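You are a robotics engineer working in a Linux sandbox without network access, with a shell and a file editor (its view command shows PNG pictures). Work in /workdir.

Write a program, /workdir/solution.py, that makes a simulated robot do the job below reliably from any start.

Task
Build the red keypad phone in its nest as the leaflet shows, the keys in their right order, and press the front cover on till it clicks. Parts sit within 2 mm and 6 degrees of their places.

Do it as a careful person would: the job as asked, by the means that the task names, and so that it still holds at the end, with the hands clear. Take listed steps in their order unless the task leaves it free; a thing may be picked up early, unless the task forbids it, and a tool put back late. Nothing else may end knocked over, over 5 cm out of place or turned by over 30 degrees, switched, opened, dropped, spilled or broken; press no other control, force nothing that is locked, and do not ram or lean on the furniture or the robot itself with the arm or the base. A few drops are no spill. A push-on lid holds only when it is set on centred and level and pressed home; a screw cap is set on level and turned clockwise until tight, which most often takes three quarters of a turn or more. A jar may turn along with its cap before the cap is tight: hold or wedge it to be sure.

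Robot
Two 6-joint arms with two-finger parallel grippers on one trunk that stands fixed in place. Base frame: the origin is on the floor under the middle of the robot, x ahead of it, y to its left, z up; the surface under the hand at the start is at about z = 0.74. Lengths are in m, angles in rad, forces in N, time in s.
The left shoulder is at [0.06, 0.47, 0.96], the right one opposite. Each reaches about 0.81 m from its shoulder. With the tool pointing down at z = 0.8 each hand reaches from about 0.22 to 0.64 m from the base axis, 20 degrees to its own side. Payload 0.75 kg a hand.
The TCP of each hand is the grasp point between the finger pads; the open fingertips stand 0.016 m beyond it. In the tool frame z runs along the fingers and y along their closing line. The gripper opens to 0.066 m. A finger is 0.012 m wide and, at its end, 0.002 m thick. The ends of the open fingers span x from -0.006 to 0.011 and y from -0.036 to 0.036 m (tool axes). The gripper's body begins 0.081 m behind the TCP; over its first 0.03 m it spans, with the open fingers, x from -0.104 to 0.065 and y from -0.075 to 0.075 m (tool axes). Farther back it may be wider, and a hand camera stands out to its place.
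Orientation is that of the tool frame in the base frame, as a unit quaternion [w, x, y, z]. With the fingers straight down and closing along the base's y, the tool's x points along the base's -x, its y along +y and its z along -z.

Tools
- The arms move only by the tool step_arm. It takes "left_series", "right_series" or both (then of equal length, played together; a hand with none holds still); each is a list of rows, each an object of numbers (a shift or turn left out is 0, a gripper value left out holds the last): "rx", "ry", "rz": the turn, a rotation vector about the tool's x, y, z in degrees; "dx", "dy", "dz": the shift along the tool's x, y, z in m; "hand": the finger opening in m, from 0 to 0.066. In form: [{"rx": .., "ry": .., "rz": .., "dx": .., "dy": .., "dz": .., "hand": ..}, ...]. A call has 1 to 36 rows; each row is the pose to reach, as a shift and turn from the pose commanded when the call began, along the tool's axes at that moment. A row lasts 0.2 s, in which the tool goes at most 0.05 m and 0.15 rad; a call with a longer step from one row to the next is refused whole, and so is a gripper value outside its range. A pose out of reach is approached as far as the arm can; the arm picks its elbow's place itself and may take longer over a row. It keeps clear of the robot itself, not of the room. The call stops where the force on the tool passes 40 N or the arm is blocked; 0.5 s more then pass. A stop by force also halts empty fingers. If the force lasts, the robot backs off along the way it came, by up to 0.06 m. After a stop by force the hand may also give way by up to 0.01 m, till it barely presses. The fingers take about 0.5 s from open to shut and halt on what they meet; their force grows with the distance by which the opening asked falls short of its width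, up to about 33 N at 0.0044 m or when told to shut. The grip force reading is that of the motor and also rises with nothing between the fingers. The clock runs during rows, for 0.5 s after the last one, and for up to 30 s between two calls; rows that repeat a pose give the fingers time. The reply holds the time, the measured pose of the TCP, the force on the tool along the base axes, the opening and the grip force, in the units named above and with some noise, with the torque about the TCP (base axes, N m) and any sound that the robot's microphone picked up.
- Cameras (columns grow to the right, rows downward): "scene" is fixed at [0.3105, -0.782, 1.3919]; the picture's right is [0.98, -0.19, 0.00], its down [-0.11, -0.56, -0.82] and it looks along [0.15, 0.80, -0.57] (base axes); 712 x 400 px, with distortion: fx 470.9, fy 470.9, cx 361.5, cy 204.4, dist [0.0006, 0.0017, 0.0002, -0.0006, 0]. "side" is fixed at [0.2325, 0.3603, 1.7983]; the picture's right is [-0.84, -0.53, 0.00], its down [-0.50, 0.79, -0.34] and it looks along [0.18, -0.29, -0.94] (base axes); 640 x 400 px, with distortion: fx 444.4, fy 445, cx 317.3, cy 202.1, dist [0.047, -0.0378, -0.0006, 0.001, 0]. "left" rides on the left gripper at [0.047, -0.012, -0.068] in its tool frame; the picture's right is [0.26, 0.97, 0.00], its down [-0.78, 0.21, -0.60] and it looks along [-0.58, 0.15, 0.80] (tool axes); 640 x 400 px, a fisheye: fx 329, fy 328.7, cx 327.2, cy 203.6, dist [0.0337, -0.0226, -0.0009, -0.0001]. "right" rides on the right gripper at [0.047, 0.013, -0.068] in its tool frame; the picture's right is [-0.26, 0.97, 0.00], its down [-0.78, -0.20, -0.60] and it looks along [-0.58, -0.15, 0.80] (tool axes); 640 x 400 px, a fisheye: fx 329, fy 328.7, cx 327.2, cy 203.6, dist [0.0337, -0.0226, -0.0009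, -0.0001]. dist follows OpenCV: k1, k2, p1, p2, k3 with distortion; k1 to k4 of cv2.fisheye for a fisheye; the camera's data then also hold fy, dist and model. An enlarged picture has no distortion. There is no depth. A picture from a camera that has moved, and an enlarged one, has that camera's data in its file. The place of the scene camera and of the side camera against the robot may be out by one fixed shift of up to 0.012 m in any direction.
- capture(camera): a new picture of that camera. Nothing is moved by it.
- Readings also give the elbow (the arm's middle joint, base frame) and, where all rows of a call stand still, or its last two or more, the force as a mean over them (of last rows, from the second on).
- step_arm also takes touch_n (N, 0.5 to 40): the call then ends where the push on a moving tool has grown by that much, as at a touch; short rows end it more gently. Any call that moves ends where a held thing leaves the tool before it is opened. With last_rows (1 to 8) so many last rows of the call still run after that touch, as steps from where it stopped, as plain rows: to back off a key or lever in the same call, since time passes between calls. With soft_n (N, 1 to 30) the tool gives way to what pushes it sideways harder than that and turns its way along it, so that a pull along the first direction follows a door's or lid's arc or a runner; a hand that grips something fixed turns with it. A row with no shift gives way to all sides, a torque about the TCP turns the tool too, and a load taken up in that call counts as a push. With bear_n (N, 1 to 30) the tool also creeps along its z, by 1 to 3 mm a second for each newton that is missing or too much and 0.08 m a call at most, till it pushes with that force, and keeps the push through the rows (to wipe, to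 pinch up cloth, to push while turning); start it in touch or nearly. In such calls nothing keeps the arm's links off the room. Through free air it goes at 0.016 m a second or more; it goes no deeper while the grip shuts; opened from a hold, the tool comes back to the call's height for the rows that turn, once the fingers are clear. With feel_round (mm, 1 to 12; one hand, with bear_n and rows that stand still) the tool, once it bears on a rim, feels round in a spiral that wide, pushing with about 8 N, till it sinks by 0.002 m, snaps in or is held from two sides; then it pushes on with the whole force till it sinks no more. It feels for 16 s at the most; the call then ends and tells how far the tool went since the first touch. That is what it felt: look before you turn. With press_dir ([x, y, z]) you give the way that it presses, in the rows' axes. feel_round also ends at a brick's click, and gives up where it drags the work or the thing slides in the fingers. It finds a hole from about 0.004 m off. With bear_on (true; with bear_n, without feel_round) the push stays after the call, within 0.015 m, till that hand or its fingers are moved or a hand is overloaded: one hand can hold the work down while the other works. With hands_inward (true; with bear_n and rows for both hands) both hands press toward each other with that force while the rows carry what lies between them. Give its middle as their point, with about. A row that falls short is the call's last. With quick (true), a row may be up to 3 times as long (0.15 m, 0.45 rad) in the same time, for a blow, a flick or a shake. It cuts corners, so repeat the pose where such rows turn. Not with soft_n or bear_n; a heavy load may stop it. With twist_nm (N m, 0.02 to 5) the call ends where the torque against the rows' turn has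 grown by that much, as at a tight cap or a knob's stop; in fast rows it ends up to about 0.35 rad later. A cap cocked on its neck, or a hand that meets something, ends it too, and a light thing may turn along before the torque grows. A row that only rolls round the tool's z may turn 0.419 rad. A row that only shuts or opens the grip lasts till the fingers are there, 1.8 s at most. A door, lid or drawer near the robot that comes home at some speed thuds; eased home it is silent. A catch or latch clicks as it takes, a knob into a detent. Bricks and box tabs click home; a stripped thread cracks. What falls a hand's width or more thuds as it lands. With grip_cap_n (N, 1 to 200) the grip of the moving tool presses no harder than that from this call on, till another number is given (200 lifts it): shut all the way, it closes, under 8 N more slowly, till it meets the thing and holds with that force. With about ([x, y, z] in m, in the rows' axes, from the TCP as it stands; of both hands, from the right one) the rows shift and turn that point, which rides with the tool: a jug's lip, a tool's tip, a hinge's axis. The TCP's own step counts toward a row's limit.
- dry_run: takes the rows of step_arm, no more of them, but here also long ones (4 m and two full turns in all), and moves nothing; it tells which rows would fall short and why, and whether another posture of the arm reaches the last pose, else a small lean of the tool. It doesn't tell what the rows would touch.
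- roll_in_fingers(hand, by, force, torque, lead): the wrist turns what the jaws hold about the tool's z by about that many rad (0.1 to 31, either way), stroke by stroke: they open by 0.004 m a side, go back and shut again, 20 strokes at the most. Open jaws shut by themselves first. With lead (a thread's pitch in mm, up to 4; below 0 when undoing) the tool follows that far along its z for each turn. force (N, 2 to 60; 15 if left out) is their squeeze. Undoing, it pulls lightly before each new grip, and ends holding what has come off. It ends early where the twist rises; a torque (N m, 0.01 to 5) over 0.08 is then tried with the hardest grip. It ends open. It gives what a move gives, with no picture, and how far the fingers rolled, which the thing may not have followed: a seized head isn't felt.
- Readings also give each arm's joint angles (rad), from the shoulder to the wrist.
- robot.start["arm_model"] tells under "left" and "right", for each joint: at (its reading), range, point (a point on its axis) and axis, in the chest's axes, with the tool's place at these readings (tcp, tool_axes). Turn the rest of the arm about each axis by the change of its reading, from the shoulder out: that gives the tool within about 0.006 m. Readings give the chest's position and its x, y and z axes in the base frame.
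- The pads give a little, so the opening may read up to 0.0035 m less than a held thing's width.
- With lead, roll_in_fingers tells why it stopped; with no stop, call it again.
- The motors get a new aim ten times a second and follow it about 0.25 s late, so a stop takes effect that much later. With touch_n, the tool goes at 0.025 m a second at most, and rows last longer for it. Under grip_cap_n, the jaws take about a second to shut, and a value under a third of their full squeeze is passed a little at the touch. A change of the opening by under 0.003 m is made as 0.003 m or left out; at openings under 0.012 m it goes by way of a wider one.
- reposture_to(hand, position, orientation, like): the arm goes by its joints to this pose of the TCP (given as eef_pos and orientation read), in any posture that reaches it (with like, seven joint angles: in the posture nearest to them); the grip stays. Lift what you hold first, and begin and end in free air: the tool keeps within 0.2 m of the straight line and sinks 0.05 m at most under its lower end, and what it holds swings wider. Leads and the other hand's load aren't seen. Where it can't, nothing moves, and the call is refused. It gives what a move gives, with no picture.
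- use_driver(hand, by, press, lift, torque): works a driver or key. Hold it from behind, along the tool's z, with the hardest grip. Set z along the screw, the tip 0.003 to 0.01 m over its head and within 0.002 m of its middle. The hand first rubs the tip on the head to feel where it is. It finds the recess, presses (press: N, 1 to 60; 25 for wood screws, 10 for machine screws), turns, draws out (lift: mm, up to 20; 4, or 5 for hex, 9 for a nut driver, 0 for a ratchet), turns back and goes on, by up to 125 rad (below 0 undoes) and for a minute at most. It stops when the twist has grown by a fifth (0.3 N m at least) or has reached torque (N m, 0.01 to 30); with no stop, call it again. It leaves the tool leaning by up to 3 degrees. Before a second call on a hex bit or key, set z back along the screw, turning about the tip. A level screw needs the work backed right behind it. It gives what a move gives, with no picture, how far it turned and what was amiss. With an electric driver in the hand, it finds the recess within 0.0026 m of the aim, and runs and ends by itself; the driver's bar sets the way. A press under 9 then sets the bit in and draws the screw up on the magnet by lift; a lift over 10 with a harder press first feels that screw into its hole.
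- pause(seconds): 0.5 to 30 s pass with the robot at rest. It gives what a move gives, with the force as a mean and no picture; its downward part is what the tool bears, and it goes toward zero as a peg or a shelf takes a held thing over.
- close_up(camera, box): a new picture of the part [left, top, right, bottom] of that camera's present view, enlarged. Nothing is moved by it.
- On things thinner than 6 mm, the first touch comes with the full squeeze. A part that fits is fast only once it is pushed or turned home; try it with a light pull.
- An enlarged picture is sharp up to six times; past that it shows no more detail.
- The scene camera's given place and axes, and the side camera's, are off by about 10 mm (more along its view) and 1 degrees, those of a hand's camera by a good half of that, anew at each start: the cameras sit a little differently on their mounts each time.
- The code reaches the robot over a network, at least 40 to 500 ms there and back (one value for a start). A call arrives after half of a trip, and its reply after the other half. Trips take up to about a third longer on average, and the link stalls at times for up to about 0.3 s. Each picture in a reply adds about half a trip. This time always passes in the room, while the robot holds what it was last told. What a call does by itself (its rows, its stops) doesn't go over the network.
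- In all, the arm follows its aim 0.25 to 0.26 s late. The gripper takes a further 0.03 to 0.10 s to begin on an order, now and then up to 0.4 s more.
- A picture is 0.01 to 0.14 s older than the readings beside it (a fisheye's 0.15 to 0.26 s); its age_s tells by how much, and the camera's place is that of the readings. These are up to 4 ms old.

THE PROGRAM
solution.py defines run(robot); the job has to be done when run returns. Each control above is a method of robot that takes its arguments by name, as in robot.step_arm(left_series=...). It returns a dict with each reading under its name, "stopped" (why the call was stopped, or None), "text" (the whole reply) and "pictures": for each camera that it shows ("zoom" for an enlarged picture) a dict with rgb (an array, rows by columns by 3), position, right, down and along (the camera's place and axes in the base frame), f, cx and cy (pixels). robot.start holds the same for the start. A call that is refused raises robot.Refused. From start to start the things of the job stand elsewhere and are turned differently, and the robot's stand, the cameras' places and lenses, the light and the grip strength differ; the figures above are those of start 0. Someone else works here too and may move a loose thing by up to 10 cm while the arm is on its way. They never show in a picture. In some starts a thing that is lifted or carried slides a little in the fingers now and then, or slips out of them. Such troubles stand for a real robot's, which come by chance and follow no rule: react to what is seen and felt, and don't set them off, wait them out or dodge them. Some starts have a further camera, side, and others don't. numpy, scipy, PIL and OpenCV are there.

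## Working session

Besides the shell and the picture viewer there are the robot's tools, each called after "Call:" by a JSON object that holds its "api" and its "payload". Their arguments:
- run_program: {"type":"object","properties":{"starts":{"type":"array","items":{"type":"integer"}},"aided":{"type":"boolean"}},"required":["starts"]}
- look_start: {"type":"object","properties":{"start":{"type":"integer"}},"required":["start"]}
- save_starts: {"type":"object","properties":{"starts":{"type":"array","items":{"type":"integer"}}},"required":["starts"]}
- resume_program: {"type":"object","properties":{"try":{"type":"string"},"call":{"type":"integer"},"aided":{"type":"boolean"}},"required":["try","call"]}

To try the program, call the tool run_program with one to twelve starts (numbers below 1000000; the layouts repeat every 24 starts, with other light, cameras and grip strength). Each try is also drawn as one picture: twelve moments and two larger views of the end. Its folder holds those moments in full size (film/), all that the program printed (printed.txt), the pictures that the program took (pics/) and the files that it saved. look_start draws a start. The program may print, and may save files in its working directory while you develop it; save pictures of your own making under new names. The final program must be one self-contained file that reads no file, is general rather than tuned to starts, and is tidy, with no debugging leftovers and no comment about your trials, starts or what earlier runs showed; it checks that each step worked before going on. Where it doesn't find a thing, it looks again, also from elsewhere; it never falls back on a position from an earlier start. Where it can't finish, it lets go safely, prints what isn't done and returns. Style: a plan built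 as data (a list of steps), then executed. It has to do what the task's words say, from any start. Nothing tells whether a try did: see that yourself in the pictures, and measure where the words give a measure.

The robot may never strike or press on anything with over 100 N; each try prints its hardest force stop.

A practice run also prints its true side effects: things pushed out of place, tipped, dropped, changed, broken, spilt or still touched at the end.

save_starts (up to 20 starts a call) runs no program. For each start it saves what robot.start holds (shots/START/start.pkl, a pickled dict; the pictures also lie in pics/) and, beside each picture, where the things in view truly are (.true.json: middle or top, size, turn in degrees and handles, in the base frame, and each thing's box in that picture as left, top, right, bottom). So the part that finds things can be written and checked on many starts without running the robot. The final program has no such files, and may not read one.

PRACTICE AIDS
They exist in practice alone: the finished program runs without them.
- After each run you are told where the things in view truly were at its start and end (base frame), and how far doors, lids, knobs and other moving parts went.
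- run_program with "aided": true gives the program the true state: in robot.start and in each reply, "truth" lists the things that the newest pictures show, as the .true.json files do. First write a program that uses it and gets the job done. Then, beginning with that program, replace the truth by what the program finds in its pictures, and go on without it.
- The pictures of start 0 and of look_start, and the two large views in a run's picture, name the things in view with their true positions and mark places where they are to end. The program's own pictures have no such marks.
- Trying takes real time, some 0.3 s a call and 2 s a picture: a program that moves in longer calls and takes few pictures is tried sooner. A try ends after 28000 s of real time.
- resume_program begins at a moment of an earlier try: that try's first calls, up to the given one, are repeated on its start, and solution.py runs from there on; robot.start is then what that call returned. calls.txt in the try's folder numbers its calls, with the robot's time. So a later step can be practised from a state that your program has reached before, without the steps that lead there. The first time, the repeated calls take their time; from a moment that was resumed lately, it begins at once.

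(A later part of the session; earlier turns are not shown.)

View /workdir/runs/036_start2/film.png

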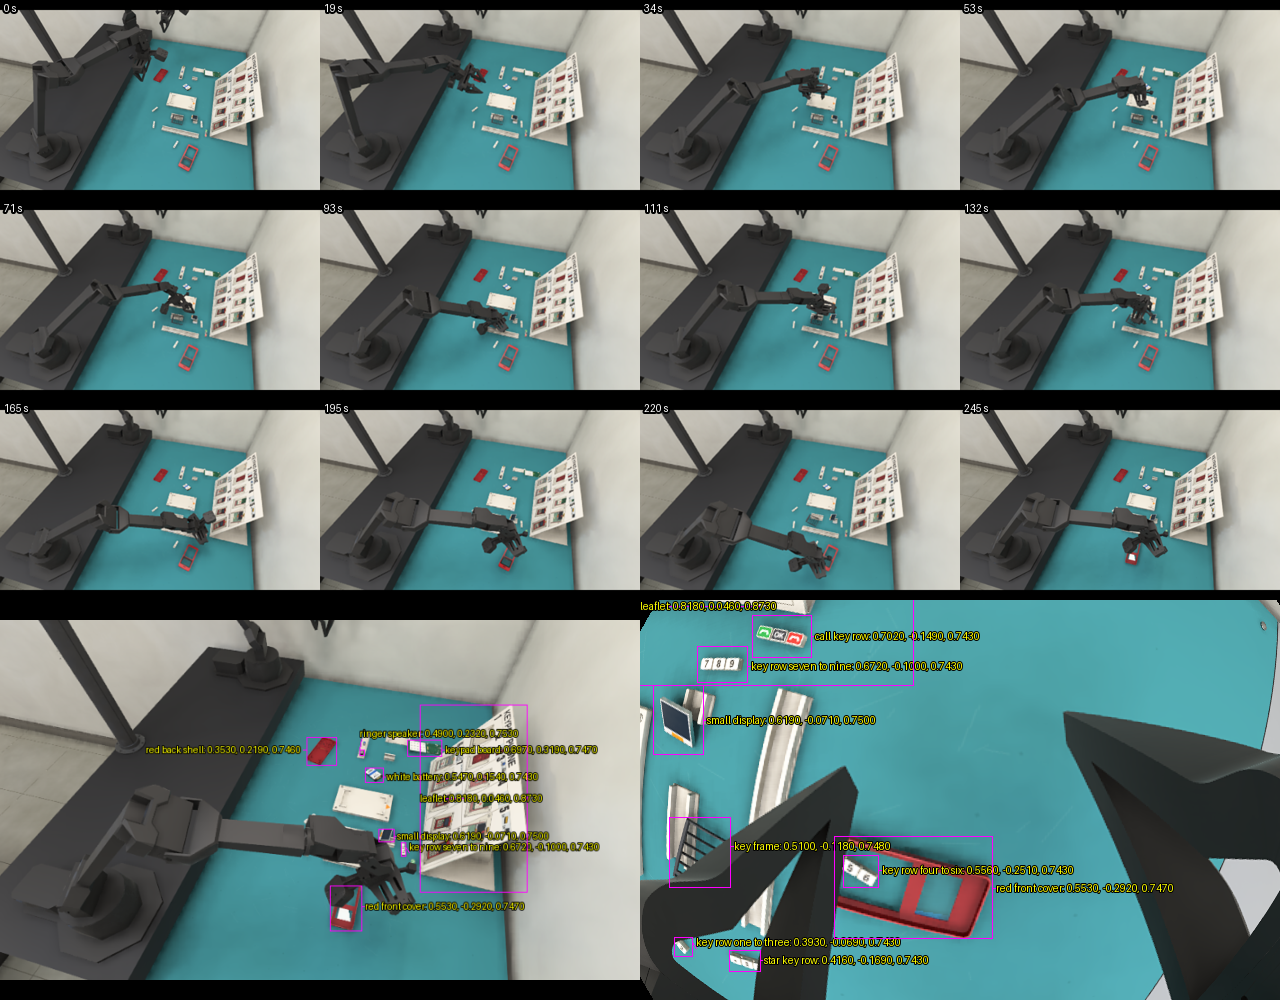

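```bash
cd /workdir; cat src/3_vision.py src/5_finding.py
```

```text
# ---------------------------------------------------------------- fitting shapes to pictures

OVERSAMPLE = 2
NEAREST = 0.004
HIDDEN = 1
PROFILE = 5
REACH = 4
PROFILE_WEIGHTS = np.exp(-0.5 * (np.arange(-PROFILE, PROFILE + 1) / 2.2) ** 2).astype(np.float32)


class Picture:
    """A pinhole picture, the pose of its camera and the shapes that hide a part of it."""

    def __init__(self, rgb, focal, centre, camera, hiding=()):
        self.rgb, self.focal, self.centre, self.camera, self.hiding = rgb, focal, centre, camera, hiding
        self.size = np.array(rgb.shape[1::-1])
        self.hues = None

    def move(self, frame):
        self.camera, self.hiding = frame @ self.camera, [(shape, frame @ place) for shape, place in self.hiding]

    def project(self, seen):
        """The pixels of points given in the camera's frame."""
        return seen[..., :2] / np.maximum(seen[..., 2:], NEAREST) * self.focal + self.centre

    def pixels(self, points):
        return self.project(carry(inverse(self.camera), points))

    def shows(self, pixels, margin=0):
        return ((pixels >= margin) & (pixels <= self.size - 1 - margin)).all(axis=-1)

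    def scale_at(self, point):
        """Pixels per metre at a point."""
        return self.focal / max(carry(inverse(self.camera), point)[2], NEAREST)

    def cut_out(self, points, reduction):
        """The part of the picture about these points, made smaller."""
        pixels, margin = self.pixels(points), 20 * reduction
        low = np.clip(pixels.min(axis=0) - margin, 0, self.size - 2 * reduction).astype(int)
        high = np.clip(pixels.max(axis=0) + margin, low + 2 * reduction, self.size).astype(int)
        size = (high - low) // reduction
        high = low + size * reduction
        rgb = cv2.resize(self.rgb[low[1]:high[1], low[0]:high[0]], tuple(size), interpolation=cv2.INTER_AREA)
        return Picture(cv2.GaussianBlur(rgb.astype(np.float32), (0, 0), 0.6), self.focal / reduction,
                       (self.centre - low + 0.5) / reduction - 0.5, self.camera, self.hiding)


def normals_of(quads):
    normals = np.cross(quads[:, 1] - quads[:, 0], quads[:, 3] - quads[:, 0])
    return normals / (np.linalg.norm(normals, axis=1, keepdims=True) + 1e-18)


def facing(quads, eye):
    return ((eye - quads[:, 0]) * normals_of(quads)).sum(axis=1) > 0


def in_front(loop):
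    """What is left of a loop of points before the camera."""
    if loop[:, 2].min() >= NEAREST:
        return loop
    kept = []
    for a, b in zip(loop, np.roll(loop, -1, 0)):
        if a[2] >= NEAREST:
            kept.append(a)
        if (a[2] >= NEAREST) != (b[2] >= NEAREST):
            kept.append(a + (b - a) * (NEAREST - a[2]) / (b[2] - a[2]))
    return np.reshape(kept, (-1, 3))


def paint(canvas, picture, shape, place, first, plain=False):
    """Paint the numbers of a shape's faces from far to near: two for each slab, for light and for shade."""
    seen = inverse(picture.camera) @ place
    eye = inverse(seen)[:3, 3]

    def grid(points):
        return np.round(np.clip((picture.project(points) + 0.5) * OVERSAMPLE - 0.5, -3e4, 3e4) * 16).astype(np.int32)

    def loops_of(rings):
        return [loop for loop in (grid(in_front(carry(seen, ring))) for ring in rings) if len(loop)]

    faces = []
    for index, (slab, (under, over)) in enumerate(zip(shape.slabs, shape.caps)):
        if eye[2] > slab.top * MM:
            faces.append((slab.top * MM - eye[2], index, 2 * index + (place[2, 2] < 0.5), loops_of(over)))
        elif eye[2] < slab.bottom * MM < slab.top * MM:
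            faces.append((eye[2] - slab.bottom * MM, -index, 2 * index + (place[2, 2] > -0.5), loops_of(under)))
    front = facing(shape.pieces, eye)
    pieces = shape.pieces[front]
    numbers = 2 * shape.piece_slab[front] + (normals_of(pieces) @ place[2, :3] < 0.75)
    away, quads = (pieces.mean(axis=1) - eye).round(7), carry(seen, pieces)
    faces += [(-abs(step[2]), -np.hypot(step[0], step[1]), number, loops_of([piece]) if near else [drawn])
              for step, number, piece, drawn, near in zip(away, numbers, pieces, grid(quads),
                                                          quads[..., 2].min(axis=1) < NEAREST)]
    for _, _, number, loops in sorted(faces, key=lambda face: face[:2]):
        if loops:
            cv2.fillPoly(canvas, loops, int(first if plain else first + number), cv2.LINE_8, 4)


def render(picture, scene):
    """The face numbers that (shape, pose) pairs give, their colours, and the last shape's first number."""
    canvas = np.zeros(picture.size[::-1] * OVERSAMPLE, np.uint16)
    colours, first = [np.array([COLOURS["mat"], COLOURS["dark"]], np.float32)], 0
    for shape, place in scene:
        first = sum(map(len, colours))
        paint(canvas, picture, shape, place, first)
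        colours.append(shape.colours)
    for shape, place in picture.hiding:
        paint(canvas, picture, shape, place, HIDDEN, plain=True)
    return canvas, np.vstack(colours), first


def face_at(canvas, pixels):
    index = np.round((pixels + 0.5) * OVERSAMPLE - 0.5).astype(int)
    return canvas[np.clip(index[..., 1], 0, canvas.shape[0] - 1),
                  np.clip(index[..., 0], 0, canvas.shape[1] - 1)].astype(int)


def edge_points(picture, shape, place, canvas, first):
    """Points along the visible edges: in the shape, in the picture, their normals and their trust."""
    seen = inverse(picture.camera) @ place
    eye, walls = inverse(seen)[:3, 3], shape.walls
    tall = walls[:, 3, 2] > walls[:, 0, 2]
    front = facing(walls, eye)
    starts = np.vstack([walls[:, 3], walls[:, 0], walls[:, 0]])
    ends = np.vstack([walls[:, 2], walls[:, 1], walls[:, 3]])
    trust = np.tile(shape.wall_trust, 3) * np.concatenate([
        front | (eye[2] > walls[:, 3, 2]), tall & (front | (eye[2] < walls[:, 0, 2])),
        tall & (front != front[shape.previous_wall])])
    seen_starts, seen_ends = carry(seen, starts), carry(seen, ends)
    lines = picture.project(seen_ends) - picture.project(seen_starts)
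    lengths = np.linalg.norm(lines, axis=1)
    usable = np.minimum(lengths, 1500) * (trust > 0) * (np.minimum(seen_starts[:, 2], seen_ends[:, 2]) > 0.01)
    run = np.cumsum(usable)
    spacing = np.clip(run[-1] / 600, 2.5, 7)
    marks = np.arange(spacing / 2, run[-1], spacing)
    edge = np.searchsorted(run, marks)
    points = ends[edge] + (starts[edge] - ends[edge]) * ((run[edge] - marks) / usable[edge])[:, None]
    pixels = picture.project(carry(seen, points))
    normals = lines[edge, ::-1] * (1, -1) / lengths[edge, None]
    faces = face_at(canvas, pixels[:, None] + normals[:, None] * np.array([-1, 1, -3.5, 3.5])[:, None])
    own = (faces[:, :2] - first) // 2 == np.tile(shape.wall_slab, 3)[edge, None]
    keep = (faces[:, 0] != faces[:, 1]) & own.any(axis=1) & (faces != HIDDEN).all(axis=1) & picture.shows(pixels, 4)
    return points[keep], pixels[keep], normals[keep], trust[edge][keep] * spacing / 6


@dataclass
class Edges:
    """Points of a shape, each with the line in the picture on which it was found."""
    points: np.ndarray
    normals: np.ndarray
    offsets: np.ndarray
    weights: np.ndarray
    sought: float

    def misses(self, picture, place):
        """How many pixels each point is off its line, and how that changes with a twist of the shape."""
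        seen = inverse(picture.camera) @ place
        points = carry(seen, self.points)
        inward = -(self.normals * points[:, :2]).sum(axis=1) / points[:, 2]
        slopes = np.column_stack([self.normals, inward]) * (picture.focal / points[:, 2:]) @ seen[:3, :3]
        return ((self.normals * picture.project(points)).sum(axis=1) - self.offsets,
                np.hstack([slopes, np.cross(self.points, slopes)]))


def find_edges(picture, shape, place, behind):
    """Search across each edge for the change of colour that the rendering has there."""
    canvas, colours, first = render(picture, [*behind, (shape, place)])
    points, pixels, normals, trust = edge_points(picture, shape, place, canvas, first)
    if len(points) < 8:
        return None

    def across(steps):
        return pixels[:, None] + normals[:, None] * steps[:, None]

    wanted = colours[face_at(canvas, across(np.arange(-4 * (PROFILE + 3), 4 * (PROFILE + 3) + 1) / 4))]
    wanted = cv2.GaussianBlur(wanted, (0, 1), sigmaX=3.6, sigmaY=0.01)[:, ::4]
    wanted = (wanted[:, 2:] - wanted[:, :-2])[:, 2:-2]
    line, along = across(np.arange(-PROFILE - REACH - 1, PROFILE + REACH + 2)), normals[:, None, ::-1] * (-1, 1)
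    found = sum(cv2.remap(picture.rgb, (line + step * along).astype(np.float32), None, cv2.INTER_LINEAR,
                          borderMode=cv2.BORDER_REPLICATE) for step in (-1.3, 0, 1.3)) / 3
    found = np.lib.stride_tricks.sliding_window_view(found[:, 2:] - found[:, :-2], 2 * PROFILE + 1, axis=1)
    strength = np.einsum("nkc,nkc,k->n", wanted, wanted, PROFILE_WEIGHTS)[:, None] + 1e-6
    likeness = np.einsum("ndck,nkc->nd", found, wanted * PROFILE_WEIGHTS[:, None]) / np.sqrt(
        strength * (np.einsum("ndck,ndck,k->nd", found, found, PROFILE_WEIGHTS) + 60 + 0.02 * strength))
    steps = np.arange(-REACH, REACH + 1)
    best = np.argmax((likeness - 0.12 * (steps / REACH) ** 2)[:, 1:-1], axis=1) + 1
    before, peak, after = (likeness[np.arange(len(best)), best + k] for k in (-1, 0, 1))
    shift = steps[best] + np.clip(0.5 * (before - after) / np.minimum(before - 2 * peak + after, -1e-6), -1, 1)
    sought = trust * np.clip(np.sqrt(strength[:, 0]) / 60, 0, 1)
    sure = np.clip((peak - 0.45) / 0.35, 0, 1) * (peak >= np.maximum(before, after) - 0.03)
    return Edges(points, normals, (normals * pixels).sum(axis=1) + shift, sought * sure, sought.sum())


def spread(shift, angle):
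    """The covariance of a pose with so much doubt in its position and its turn."""
    return np.diag(np.concatenate([np.broadcast_to(shift, 3), np.broadcast_to(angle, 3)]) ** 2)


@dataclass
class Estimate:
    """A pose, its covariance in its own axes, and the share of the edges that bore it out."""
    pose: np.ndarray
    covariance: np.ndarray
    score: float = 0.0

    def moved(self, frame):
        return Estimate(frame @ self.pose, self.covariance, self.score)

    def loosened(self, shift, angle):
        return Estimate(self.pose, self.covariance + spread(shift, angle), self.score)


def fused(first, second):
    """Two independent estimates of one pose, taken together."""
    gain = first.covariance @ np.linalg.inv(first.covariance + second.covariance)
    return Estimate(first.pose @ twist(gain @ difference(first.pose, second.pose)),
                    first.covariance - gain @ first.covariance, min(first.score, second.score))


CAMERA_DOUBT = spread(0.25 * MM, 0.15 * DEG)
NO_DOUBT = spread(0.01 * MM, 0.01 * DEG)
FINEST_SCALE = 4 / MM


def reductions_for(picture, shape, guess, finest):
    """From the coarsest picture that the guess needs down to the finest."""
    scale = picture.scale_at(carry(guess.pose, shape.middle))
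    doubt = np.sqrt(np.diag(guess.covariance))
    blur = (doubt[:3].max() + doubt[3:].max() * shape.radius * 0.5) * scale
    coarsest = min(blur / 1.5, np.sort(shape.size)[1] * scale / 7)
    levels = [level for level in (16, 11, 8, 5, 3, 2, 1) if finest < level <= coarsest]
    return levels + [finest, finest]


def fit(picture, shape, guess, behind=(), camera_doubt=CAMERA_DOUBT, finest=1, start=None):
    """What is known of a shape's pose once this picture is added to the guess."""
    start = start or guess
    place = start.pose
    finest = max(finest, int(picture.scale_at(carry(place, shape.middle)) / FINEST_SCALE))
    pull = np.linalg.inv(guess.covariance + camera_doubt)
    for reduction in reductions_for(picture, shape, start, finest):
        part = picture.cut_out(carry(place, shape.walls.reshape(-1, 3)), reduction)
        edges = find_edges(part, shape, place, behind)
        if edges is None and reduction == finest:
            return Estimate(guess.pose, guess.covariance)
        if edges is None:
            continue
        for tolerance in (2.0, 2.0, 1.2, 1.0, 0.8):
            misses, slopes = edges.misses(part, place)
            weights = edges.weights / (1 + (misses / tolerance) ** 2) ** 2
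            information = slopes.T @ (slopes * weights[:, None])
            gradient = slopes.T @ (weights * misses)
            last = place
            place = place @ twist(-np.linalg.solve(information + pull, gradient + pull @ difference(guess.pose, place)))
    score = (edges.weights * np.exp(-0.5 * misses ** 2)).sum() / max(edges.sought, 8.0)
    ray = unit(carry(inverse(place), picture.camera[:3, 3]))
    depth_doubt = picture.focal / picture.scale_at(place[:3, 3]) * 0.08 * MM / shape.radius
    doubt = camera_doubt + np.pad(np.outer(ray, ray) * depth_doubt ** 2, (0, 3))
    damping = np.linalg.inv(np.eye(6) + information @ doubt)
    prior = np.linalg.inv(guess.covariance)
    covariance = np.linalg.inv(damping @ information + prior)
    step = -covariance @ (damping @ gradient + prior @ difference(guess.pose, last))
    return Estimate(last @ twist(step), covariance, score)


# ---------------------------------------------------------------- searching pictures for shapes

HUES = {"mat": (-0.46, -0.245), "white": (-0.01, 0.02), "red": (0.52, 0.26), "green": (-0.42, 0.06),
        "blue": (-0.21, -0.47), "yellow": (0.12, 0.42), "dark": (-0.07, -0.06)}
MAT, WHITE, DARK = (list(HUES).index(name) for name in ("mat", "white", "dark"))
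INK = len(HUES)
FACES = {"top": np.eye(3), "near side": about_x(-np.pi / 2), "far side": about_x(np.pi / 2), "foot": about_x(np.pi)}
CHANCE = np.random.default_rng(1)


def hue_of(rgb):
    """The number of the nearest hue, for colours as they are in neutral light."""
    rgb = np.asarray(rgb, np.float32)
    light = rgb.max(axis=-1)
    red = (rgb[..., 0] - rgb[..., 1]) / (light + 30)
    yellow = ((rgb[..., 0] + rgb[..., 1]) / 2 - rgb[..., 2]) / (light + 30)
    hue = np.argmin([(red - a) ** 2 + (yellow - b) ** 2 for a, b in HUES.values()], axis=0)
    return np.where((hue == WHITE) | (hue == DARK), np.where(light > 112, WHITE, DARK),
                    np.where(light < 45, DARK, hue)).astype(np.uint8)


HUE_TABLE = hue_of(np.moveaxis(np.mgrid[2:256:4, 2:256:4, 2:256:4], 0, -1))


def hues_in(picture):
    """The hue of each pixel, with the light judged by the colour of the mat."""
    if picture.hues is None:
        red, green, blue = sample = picture.rgb[::4, ::4].reshape(-1, 3).T.astype(float)
        mat = (green > 1.5 * red) & (blue > 1.5 * red) & (np.abs(green - blue) < 0.2 * green) & (green > 60)
        gain = np.array(COLOURS["mat"]) / np.median(sample[:, mat], axis=1) if mat.mean() > 0.02 else np.ones(3)
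        rgb = cv2.GaussianBlur(picture.rgb, (3, 3), 0.6) * gain.astype(np.float32)
        picture.hues = HUE_TABLE[tuple(np.moveaxis(np.minimum(rgb, 255).astype(np.uint8) // 4, -1, 0))]
    return picture.hues


def hidden_in(picture):
    return render(picture, [])[0][::OVERSAMPLE, ::OVERSAMPLE] == HIDDEN
< truncated lines 305-363 >
... level, eye = height - carry(to_face, shape.corners)[:, 2].min(), picture.camera[:3, 3]
    aim = picture.camera[:3, :3] @ np.append((picture.size / 2 - picture.centre) / picture.focal, 1)
    middle = eye + aim * (level - eye[2]) / min(aim[2], -0.3)
    reduction = max(picture.scale_at(middle) * grain, 1.0)
    hues = with_ink(hues_in(picture), picture.rgb, picture.scale_at(middle)) if shape.lettered else hues_in(picture)
    shares = hue_shares(hues, reduction)
    unseen, familiar = (cv2.resize(np.float32(mask), shares.shape[:0:-1], interpolation=cv2.INTER_AREA)
                        for mask in (hidden_in(picture), familiar_in(picture, behind)))
    shares[:INK] *= 1 - 0.55 * familiar
    shares[MAT] = 0.4 + 0.6 * np.minimum(shares[MAT] + familiar, 1)
    shares = np.pad(shares * (1 - unseen), ((0, 0), (1, 1), (1, 1)))
    unseen = np.pad(unseen, 1, constant_values=1)
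    to_camera = inverse(picture.camera)

    def cells(seen):
        index = np.clip((picture.project(seen) + 0.5) / reduction + 1, 0, np.array(unseen.shape[::-1]) - 1)
        return index[..., 1].astype(np.int32) * unseen.shape[1] + index[..., 0].astype(np.int32)

    def scores(rotations, positions, probes):
        rotations = (to_camera[:3, :3] @ rotations).astype(np.float32).transpose(0, 2, 1)
        positions = carry(to_camera, positions).astype(np.float32)[:, None]
        total = 1.0
        for hue, points, wanted, _ in groups:
            index = cells(points[:probes].astype(np.float32) @ rotations + positions)
            met = np.minimum(shares[hue].take(index) / wanted[:probes], 1) + 0.45 * unseen.take(index)
            total = total * (0.03 + np.minimum(met, 1).mean(axis=1))
        return total ** (1 / len(groups))

    reach = 1.6 * (eye[2] - level)
    grid = np.mgrid[-reach:reach:1.5 * grain, -reach:reach:1.5 * grain].reshape(2, -1).T
    spots = np.column_stack([grid + middle[:2], np.full(len(grid), level)])
    spots = spots[picture.shows(picture.pixels(spots)) & (np.linalg.norm(grid, axis=1) <= reach)]
    spots = spots[allowed(spots)] if allowed else spots
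    window = (int(2 * shape.radius / grain) | 1,) * 2
    for hue, _, _, amount in groups[1:]:
        around = cv2.boxFilter(shares[hue] + 0.2 * unseen * min(amount / window[0] ** 2, 1), -1, window, normalize=False)
        spots = spots[around.take(cells(carry(to_camera, spots))) > 0.25 * amount]
    if not len(spots):
        return []
    turns = np.array([about_z(yaw) for yaw in np.arange(0, 360, 12) * DEG])
    table = np.array([scores(rotation[None], spots, 7) for rotation in turns])
    best = np.argsort(-table, axis=None)[:150 * count]
    best = best[table.take(best) > 0.45]
    rotations, positions = turns[best // len(spots)], spots[best % len(spots)]
    found = []
    while len(found) < 2 * count and len(positions):
        rotation, position = rotations[0], positions[0]
        apart = np.linalg.norm(positions - position, axis=1) > 4 * grain
        apart |= np.abs(rotations[:, :, 0] @ rotation[:, 0]) < 0.85
        rotations, positions = rotations[apart], positions[apart]
        found.append(polish(scores, rotation, position, grain, eye))
    found.sort(key=lambda candidate: -candidate[0])
    doubt = spread(np.array([grain, grain, 6 * MM]), np.array([15, 15, 7]) * DEG)
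    doubt = np.kron(np.eye(2), FACES[face].T) @ doubt @ np.kron(np.eye(2), FACES[face])
    return [Estimate(place @ to_face, doubt, score) for score, place in found[:count]]


def polish(scores, rotation, position, grain, eye):
    """Improve a rough pose by trying others about it, tilted ones too."""
    change = np.zeros(6)
    steps = np.array([grain, grain, 0.02, 14 * DEG, 14 * DEG, 6 * DEG])
    for _ in range(4):
        tries = change + CHANCE.normal(size=(160, 6)) * steps
        tries[:, 2] = np.clip(tries[:, 2], -0.03, 0.1)
        rotations = Rotation.from_rotvec(tries[:, 3:]).as_matrix() @ rotation
        positions = position + tries[:, :3] * (1, 1, 0) + (eye - position) * tries[:, 2:3]
        results = scores(rotations, positions, None) * (1 - 0.15 * (tries[:, 3:5] ** 2).sum(axis=1))
        order = np.argsort(-results)
        change, steps = tries[order[:12]].mean(axis=0), 0.5 * steps + 0.4 * tries[order[:12]].std(axis=0)
    return float(results[order[0]]), pose(turn(change[3:]) @ rotation, position + change[:3] * (1, 1, 0)
                                          + (eye - position) * change[2])


def turned_round(estimate, shape):
    """The same estimate with the shape's ends exchanged, about its axis that is nearest to upright."""
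    half_turn = np.diag(np.where(np.arange(3) == np.abs(estimate.pose[2, :3]).argmax(), 1.0, -1.0))
    return Estimate(estimate.pose @ turned_about(shape.middle, half_turn), estimate.covariance)


def likeness(picture, shape, place):
    """How well the colours within a shape's outline go with its rendering, from -1 to 1."""
    reduction = max(int(picture.scale_at(place[:3, 3]) * shape.radius / 90), 1)
    part = picture.cut_out(carry(place, shape.corners), reduction)
    canvas, colours, first = render(part, [(shape, place)])
    drawn = cv2.GaussianBlur(cv2.resize(colours[canvas], tuple(part.size), interpolation=cv2.INTER_AREA), (0, 0), 0.9)
    within = cv2.erode(np.uint8(canvas >= first), np.ones((5, 5), np.uint8))[::OVERSAMPLE, ::OVERSAMPLE] > 0
    if within.sum() < 12:
        return 0.0
    drawn, shown = drawn[within] - drawn[within].mean(axis=0), part.rgb[within] - part.rgb[within].mean(axis=0)
    return float((drawn * shown).sum() / np.sqrt((drawn ** 2 + 4).sum() * (shown ** 2 + 4).sum()))


def standing_out(picture, shape, place):
    """How far the hues within a shape's outline are its own, and those round it are others."""
    canvas, colours, first = render(picture, [(shape, place)])
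    canvas, hues = canvas[::OVERSAMPLE, ::OVERSAMPLE], hues_in(picture)
    own = canvas >= first
    distance = cv2.distanceTransform(np.uint8(~own), cv2.DIST_L2, 3) / picture.scale_at(place[:3, 3])
    around = (distance > 0.7 * MM) & (distance < 2.5 * MM) & (canvas != HIDDEN)
    if not own.any() or not around.any():
        return 0.0
    expected = hue_of(colours)[canvas[own]]
    return float((hues[own] == expected).mean() * (hues[around] != np.bincount(expected).argmax()).mean())


def recognise(picture, shapes, guess, behind=()):
    """Which of these shapes of one size lies near the guess, and which way round: its key and its estimate."""
    first = next(iter(shapes.values()))
    rough = int(np.clip(picture.scale_at(guess.pose[:3, 3]) * first.radius / 70, 1, 3))
    best = max((fit(picture, first, way, behind, finest=rough) for way in (guess, turned_round(guess, first))),
               key=lambda estimate: estimate.score)
    for _ in range(2):
        tests = (likeness,) if tilt_of(best.pose) < 50 * DEG else (likeness, standing_out)
        key, way = max(itertools.product(shapes, (best, turned_round(best, first))),
                       key=lambda choice: sum(test(picture, shapes[choice[0]], choice[1].pose) for test in tests))
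        best = fit(picture, shapes[key], Estimate(way.pose, guess.covariance), behind,
                   start=way.loosened(0.7 * MM, 2 * DEG))
        if best.score < 0.25:
            break
    return key, best


# ---------------------------------------------------------------- finding parts

DIGIT_ROWS = tuple(name for name in SHAPES if name.startswith("row "))
SYMMETRY = {"motor": 360, "speaker": 2, "earpiece": 2}
LEAST_SCORE = 0.42
LEAST_LIKENESS = {"back shell": 0.35, "key frame": 0.25, "motor": 0.55, "display": 0.3}
TINY, SMALL, MIDDLING = 0.015, 0.025, 0.035


def family_of(name):
    """The parts that look like this one but for their print."""
    return {other: SHAPES[other] for other in (DIGIT_ROWS if name in DIGIT_ROWS else [name])}


def faces_of(name):
    """The faces that a part is looked for with on top: the smaller it is, the more ways it may have fallen."""
    radius = SHAPES[name].radius
    return list(FACES) if radius < SMALL else ["top", "foot"] if radius < MIDDLING else ["top"]


def face_up(place):
    return max(FACES, key=lambda face: place[2, :3] @ FACES[face][2])


def resting(shape, rotation, spot):
    """The pose of a shape that is turned so and touches a surface at this spot."""
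    corners = (shape.corners - shape.middle) @ rotation.T
    return pose(rotation, spot - UP * corners[:, 2].min() - rotation @ shape.middle)


def middle_of(name, estimate):
    return carry(estimate.pose, SHAPES[name].middle)


def squared_up(name, estimate, like):
    """Of the poses in which a symmetric part looks the same, the one that is turned most like another."""
    step = 2 * np.pi / SYMMETRY.get(name, 1)
    spin = about_z(np.round(yaw_of(inverse(estimate.pose) @ like) / step) * step)
    both = np.kron(np.eye(2), spin)
    return Estimate(estimate.pose @ pose(spin), both.T @ estimate.covariance @ both, estimate.score)


def shows_top(picture, estimate):
    return unit(carry(inverse(estimate.pose), picture.camera[:3, 3]))[2] > 0.35


def conviction(picture, name, estimate):
    """How well a picture bears out a part, from 0 to 1."""
    shape = SHAPES[name]
    if estimate.score < LEAST_SCORE:
        return 0.0
    if shows_top(picture, estimate):
        alike, least = likeness(picture, shape, estimate.pose), LEAST_LIKENESS.get(name, 0.65)
    else:
        alike, least = standing_out(picture, shape, estimate.pose), max(0.5, 0.33 / estimate.score)
    return estimate.score * alike if alike > least else 0.0


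def rests_near(name, estimate, height):
    return -0.014 < carry(estimate.pose, SHAPES[name].corners)[:, 2].min() - height < 0.035


def sightings_in(pictures, family, face, height, allowed, behind):
    """The convincing sightings of a family's members, as (conviction, name, estimate)."""
    shape = next(iter(family.values()))
    guesses = [(guess, picture) for picture in pictures
               for guess in search(picture, shape, face, height + 0.004, allowed, 2 + len(family), behind)]
    sightings = []
    for guess, picture in sorted(guesses, key=lambda pair: -pair[0].score)[:6 + 5 * len(family)]:
        name, seen = recognise(picture, family, guess, behind)
        if rests_near(name, seen, height) and allowed(middle_of(name, seen)):
            sightings.append((conviction(picture, name, seen), name, seen))
    return [sighting for sighting in sightings if sighting[0] > 0]


def find_parts(pictures, names, known, table, phone=()):
    """For each of the named parts that the pictures seem to show, where it may be, the likeliest place first.

    The nest is searched too if it is given, as a list of one (shape, pose) pair.
    """
    found = {}
    for upright, name in itertools.product((True, False), sorted(names, key=lambda name: -SHAPES[name].radius)):
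        if name in found:
            continue
        others = {**known, **{other: places[0] for other, places in found.items() if face_up(places[0].pose) == "top"}}
        taken = [(SHAPES[other], seen.pose) for other, seen in others.items()]
        allowed = table.may_hold(SHAPES[name], taken, bool(phone))
        family = family_of(name) if upright else {name: SHAPES[name]}
        sightings = [sighting for face in faces_of(name) if (face == "top") == upright
                     for sighting in sightings_in(pictures, family, face, table.height, allowed, phone)]
        for _, member, seen in sorted(sightings, key=lambda sighting: -sighting[0]):
            if member in names and all(np.linalg.norm((seen.pose - other.pose)[:2, 3]) > 0.015
                                       for other in found.get(member, ())):
                found.setdefault(member, []).append(seen)
    return found


def tilted_variants(name, guess):
    """A guess, and for a small part the same one leaning steeply to each side."""
    middle = SHAPES[name].middle
    axes = [guess.pose[:3, :3].T @ axis for axis in (guess.pose[:3, 0], np.cross(UP, guess.pose[:3, 0]))]
    leans = [turn(axis * angle) for axis in axes for angle in (-45 * DEG, 45 * DEG) if SHAPES[name].radius < SMALL]
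    return [guess] + [Estimate(guess.pose @ turned_about(middle, lean), spread(3 * MM, 15 * DEG)) for lean in leans]


def in_both(pictures, name, guess, behind):
    """A part as two pictures from different sides show it: (conviction, name, estimate)."""
    first, second = pictures
    name, seen = recognise(first, family_of(name), guess, behind)
    if seen.score < LEAST_SCORE:
        return 0.0, name, seen
    shape, ray = SHAPES[name], unit(seen.pose[:3, 3] - first.camera[:3, 3])

    def nearest(depths):
        return max((fit(second, shape, Estimate(shifted(seen.pose, ray * depth * MM), spread(4 * MM, 6 * DEG)), behind)
                    for depth in depths), key=lambda estimate: estimate.score)

    other = nearest((0, -4, 4) if shape.radius < SMALL else (0,))
    if other.score < 0.6 and conviction(first, name, seen) > 0:
        other = max(other, nearest(range(-24, 17, 4)), key=lambda estimate: estimate.score)
        seen = fit(first, shape, Estimate(shifted(seen.pose, ray * (ray @ (other.pose - seen.pose)[:3, 3])),
                                          spread(2 * MM, 5 * DEG)), behind)
    both = fused(seen, other)
    checks = [(picture, fit(picture, shape, Estimate(both.pose, spread(0.5 * MM, DEG)), behind)) for picture in pictures]
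    (least, poorer), (most, better) = sorted(((conviction(picture, name, seen), (picture, seen)) for picture, seen in checks),
                                             key=lambda pair: pair[0])
    one_will_do = shows_top(*better) and poorer[1].score > 0.6 * LEAST_SCORE
    return max(least, one_will_do * most / 2), name, both


def study(pictures, name, guess, height, behind=()):
    """The best account of what lies near a guess, from two close pictures."""
    centre, shape = middle_of(name, guess), SHAPES[name]
    ground, orders = max(centre[2] - shape.middle[2], height), (pictures, pictures[::-1])

    def best_of(guesses, order):
        return max([best] + [in_both(order, name, each, behind) for each in guesses], key=lambda account: account[0])

    best = 0.0, name, guess
    for order in orders:
        best = best_of([guess], order)
    for face, order in itertools.product(faces_of(name), orders):
        if best[0] > 0.4 and tilt_of(best[2].pose) < 35 * DEG:
            break
        for other in search(order[0], shape, face, ground, lambda points: np.hypot(*(points - centre).T[:2]) < 0.025,
                            1, behind):
            best = best_of(tilted_variants(name, other), order)
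    for order in orders if shape.radius < TINY and best[0] < 0.2 else ():
        best = best_of([Estimate(resting(shape, about_z(yaw) @ FACES[face], np.append(centre[:2], ground)),
                                 spread(3 * MM, 15 * DEG))
                        for face in ("near side", "foot") for yaw in np.arange(0, 180, 30) * DEG], order)
    return best
```

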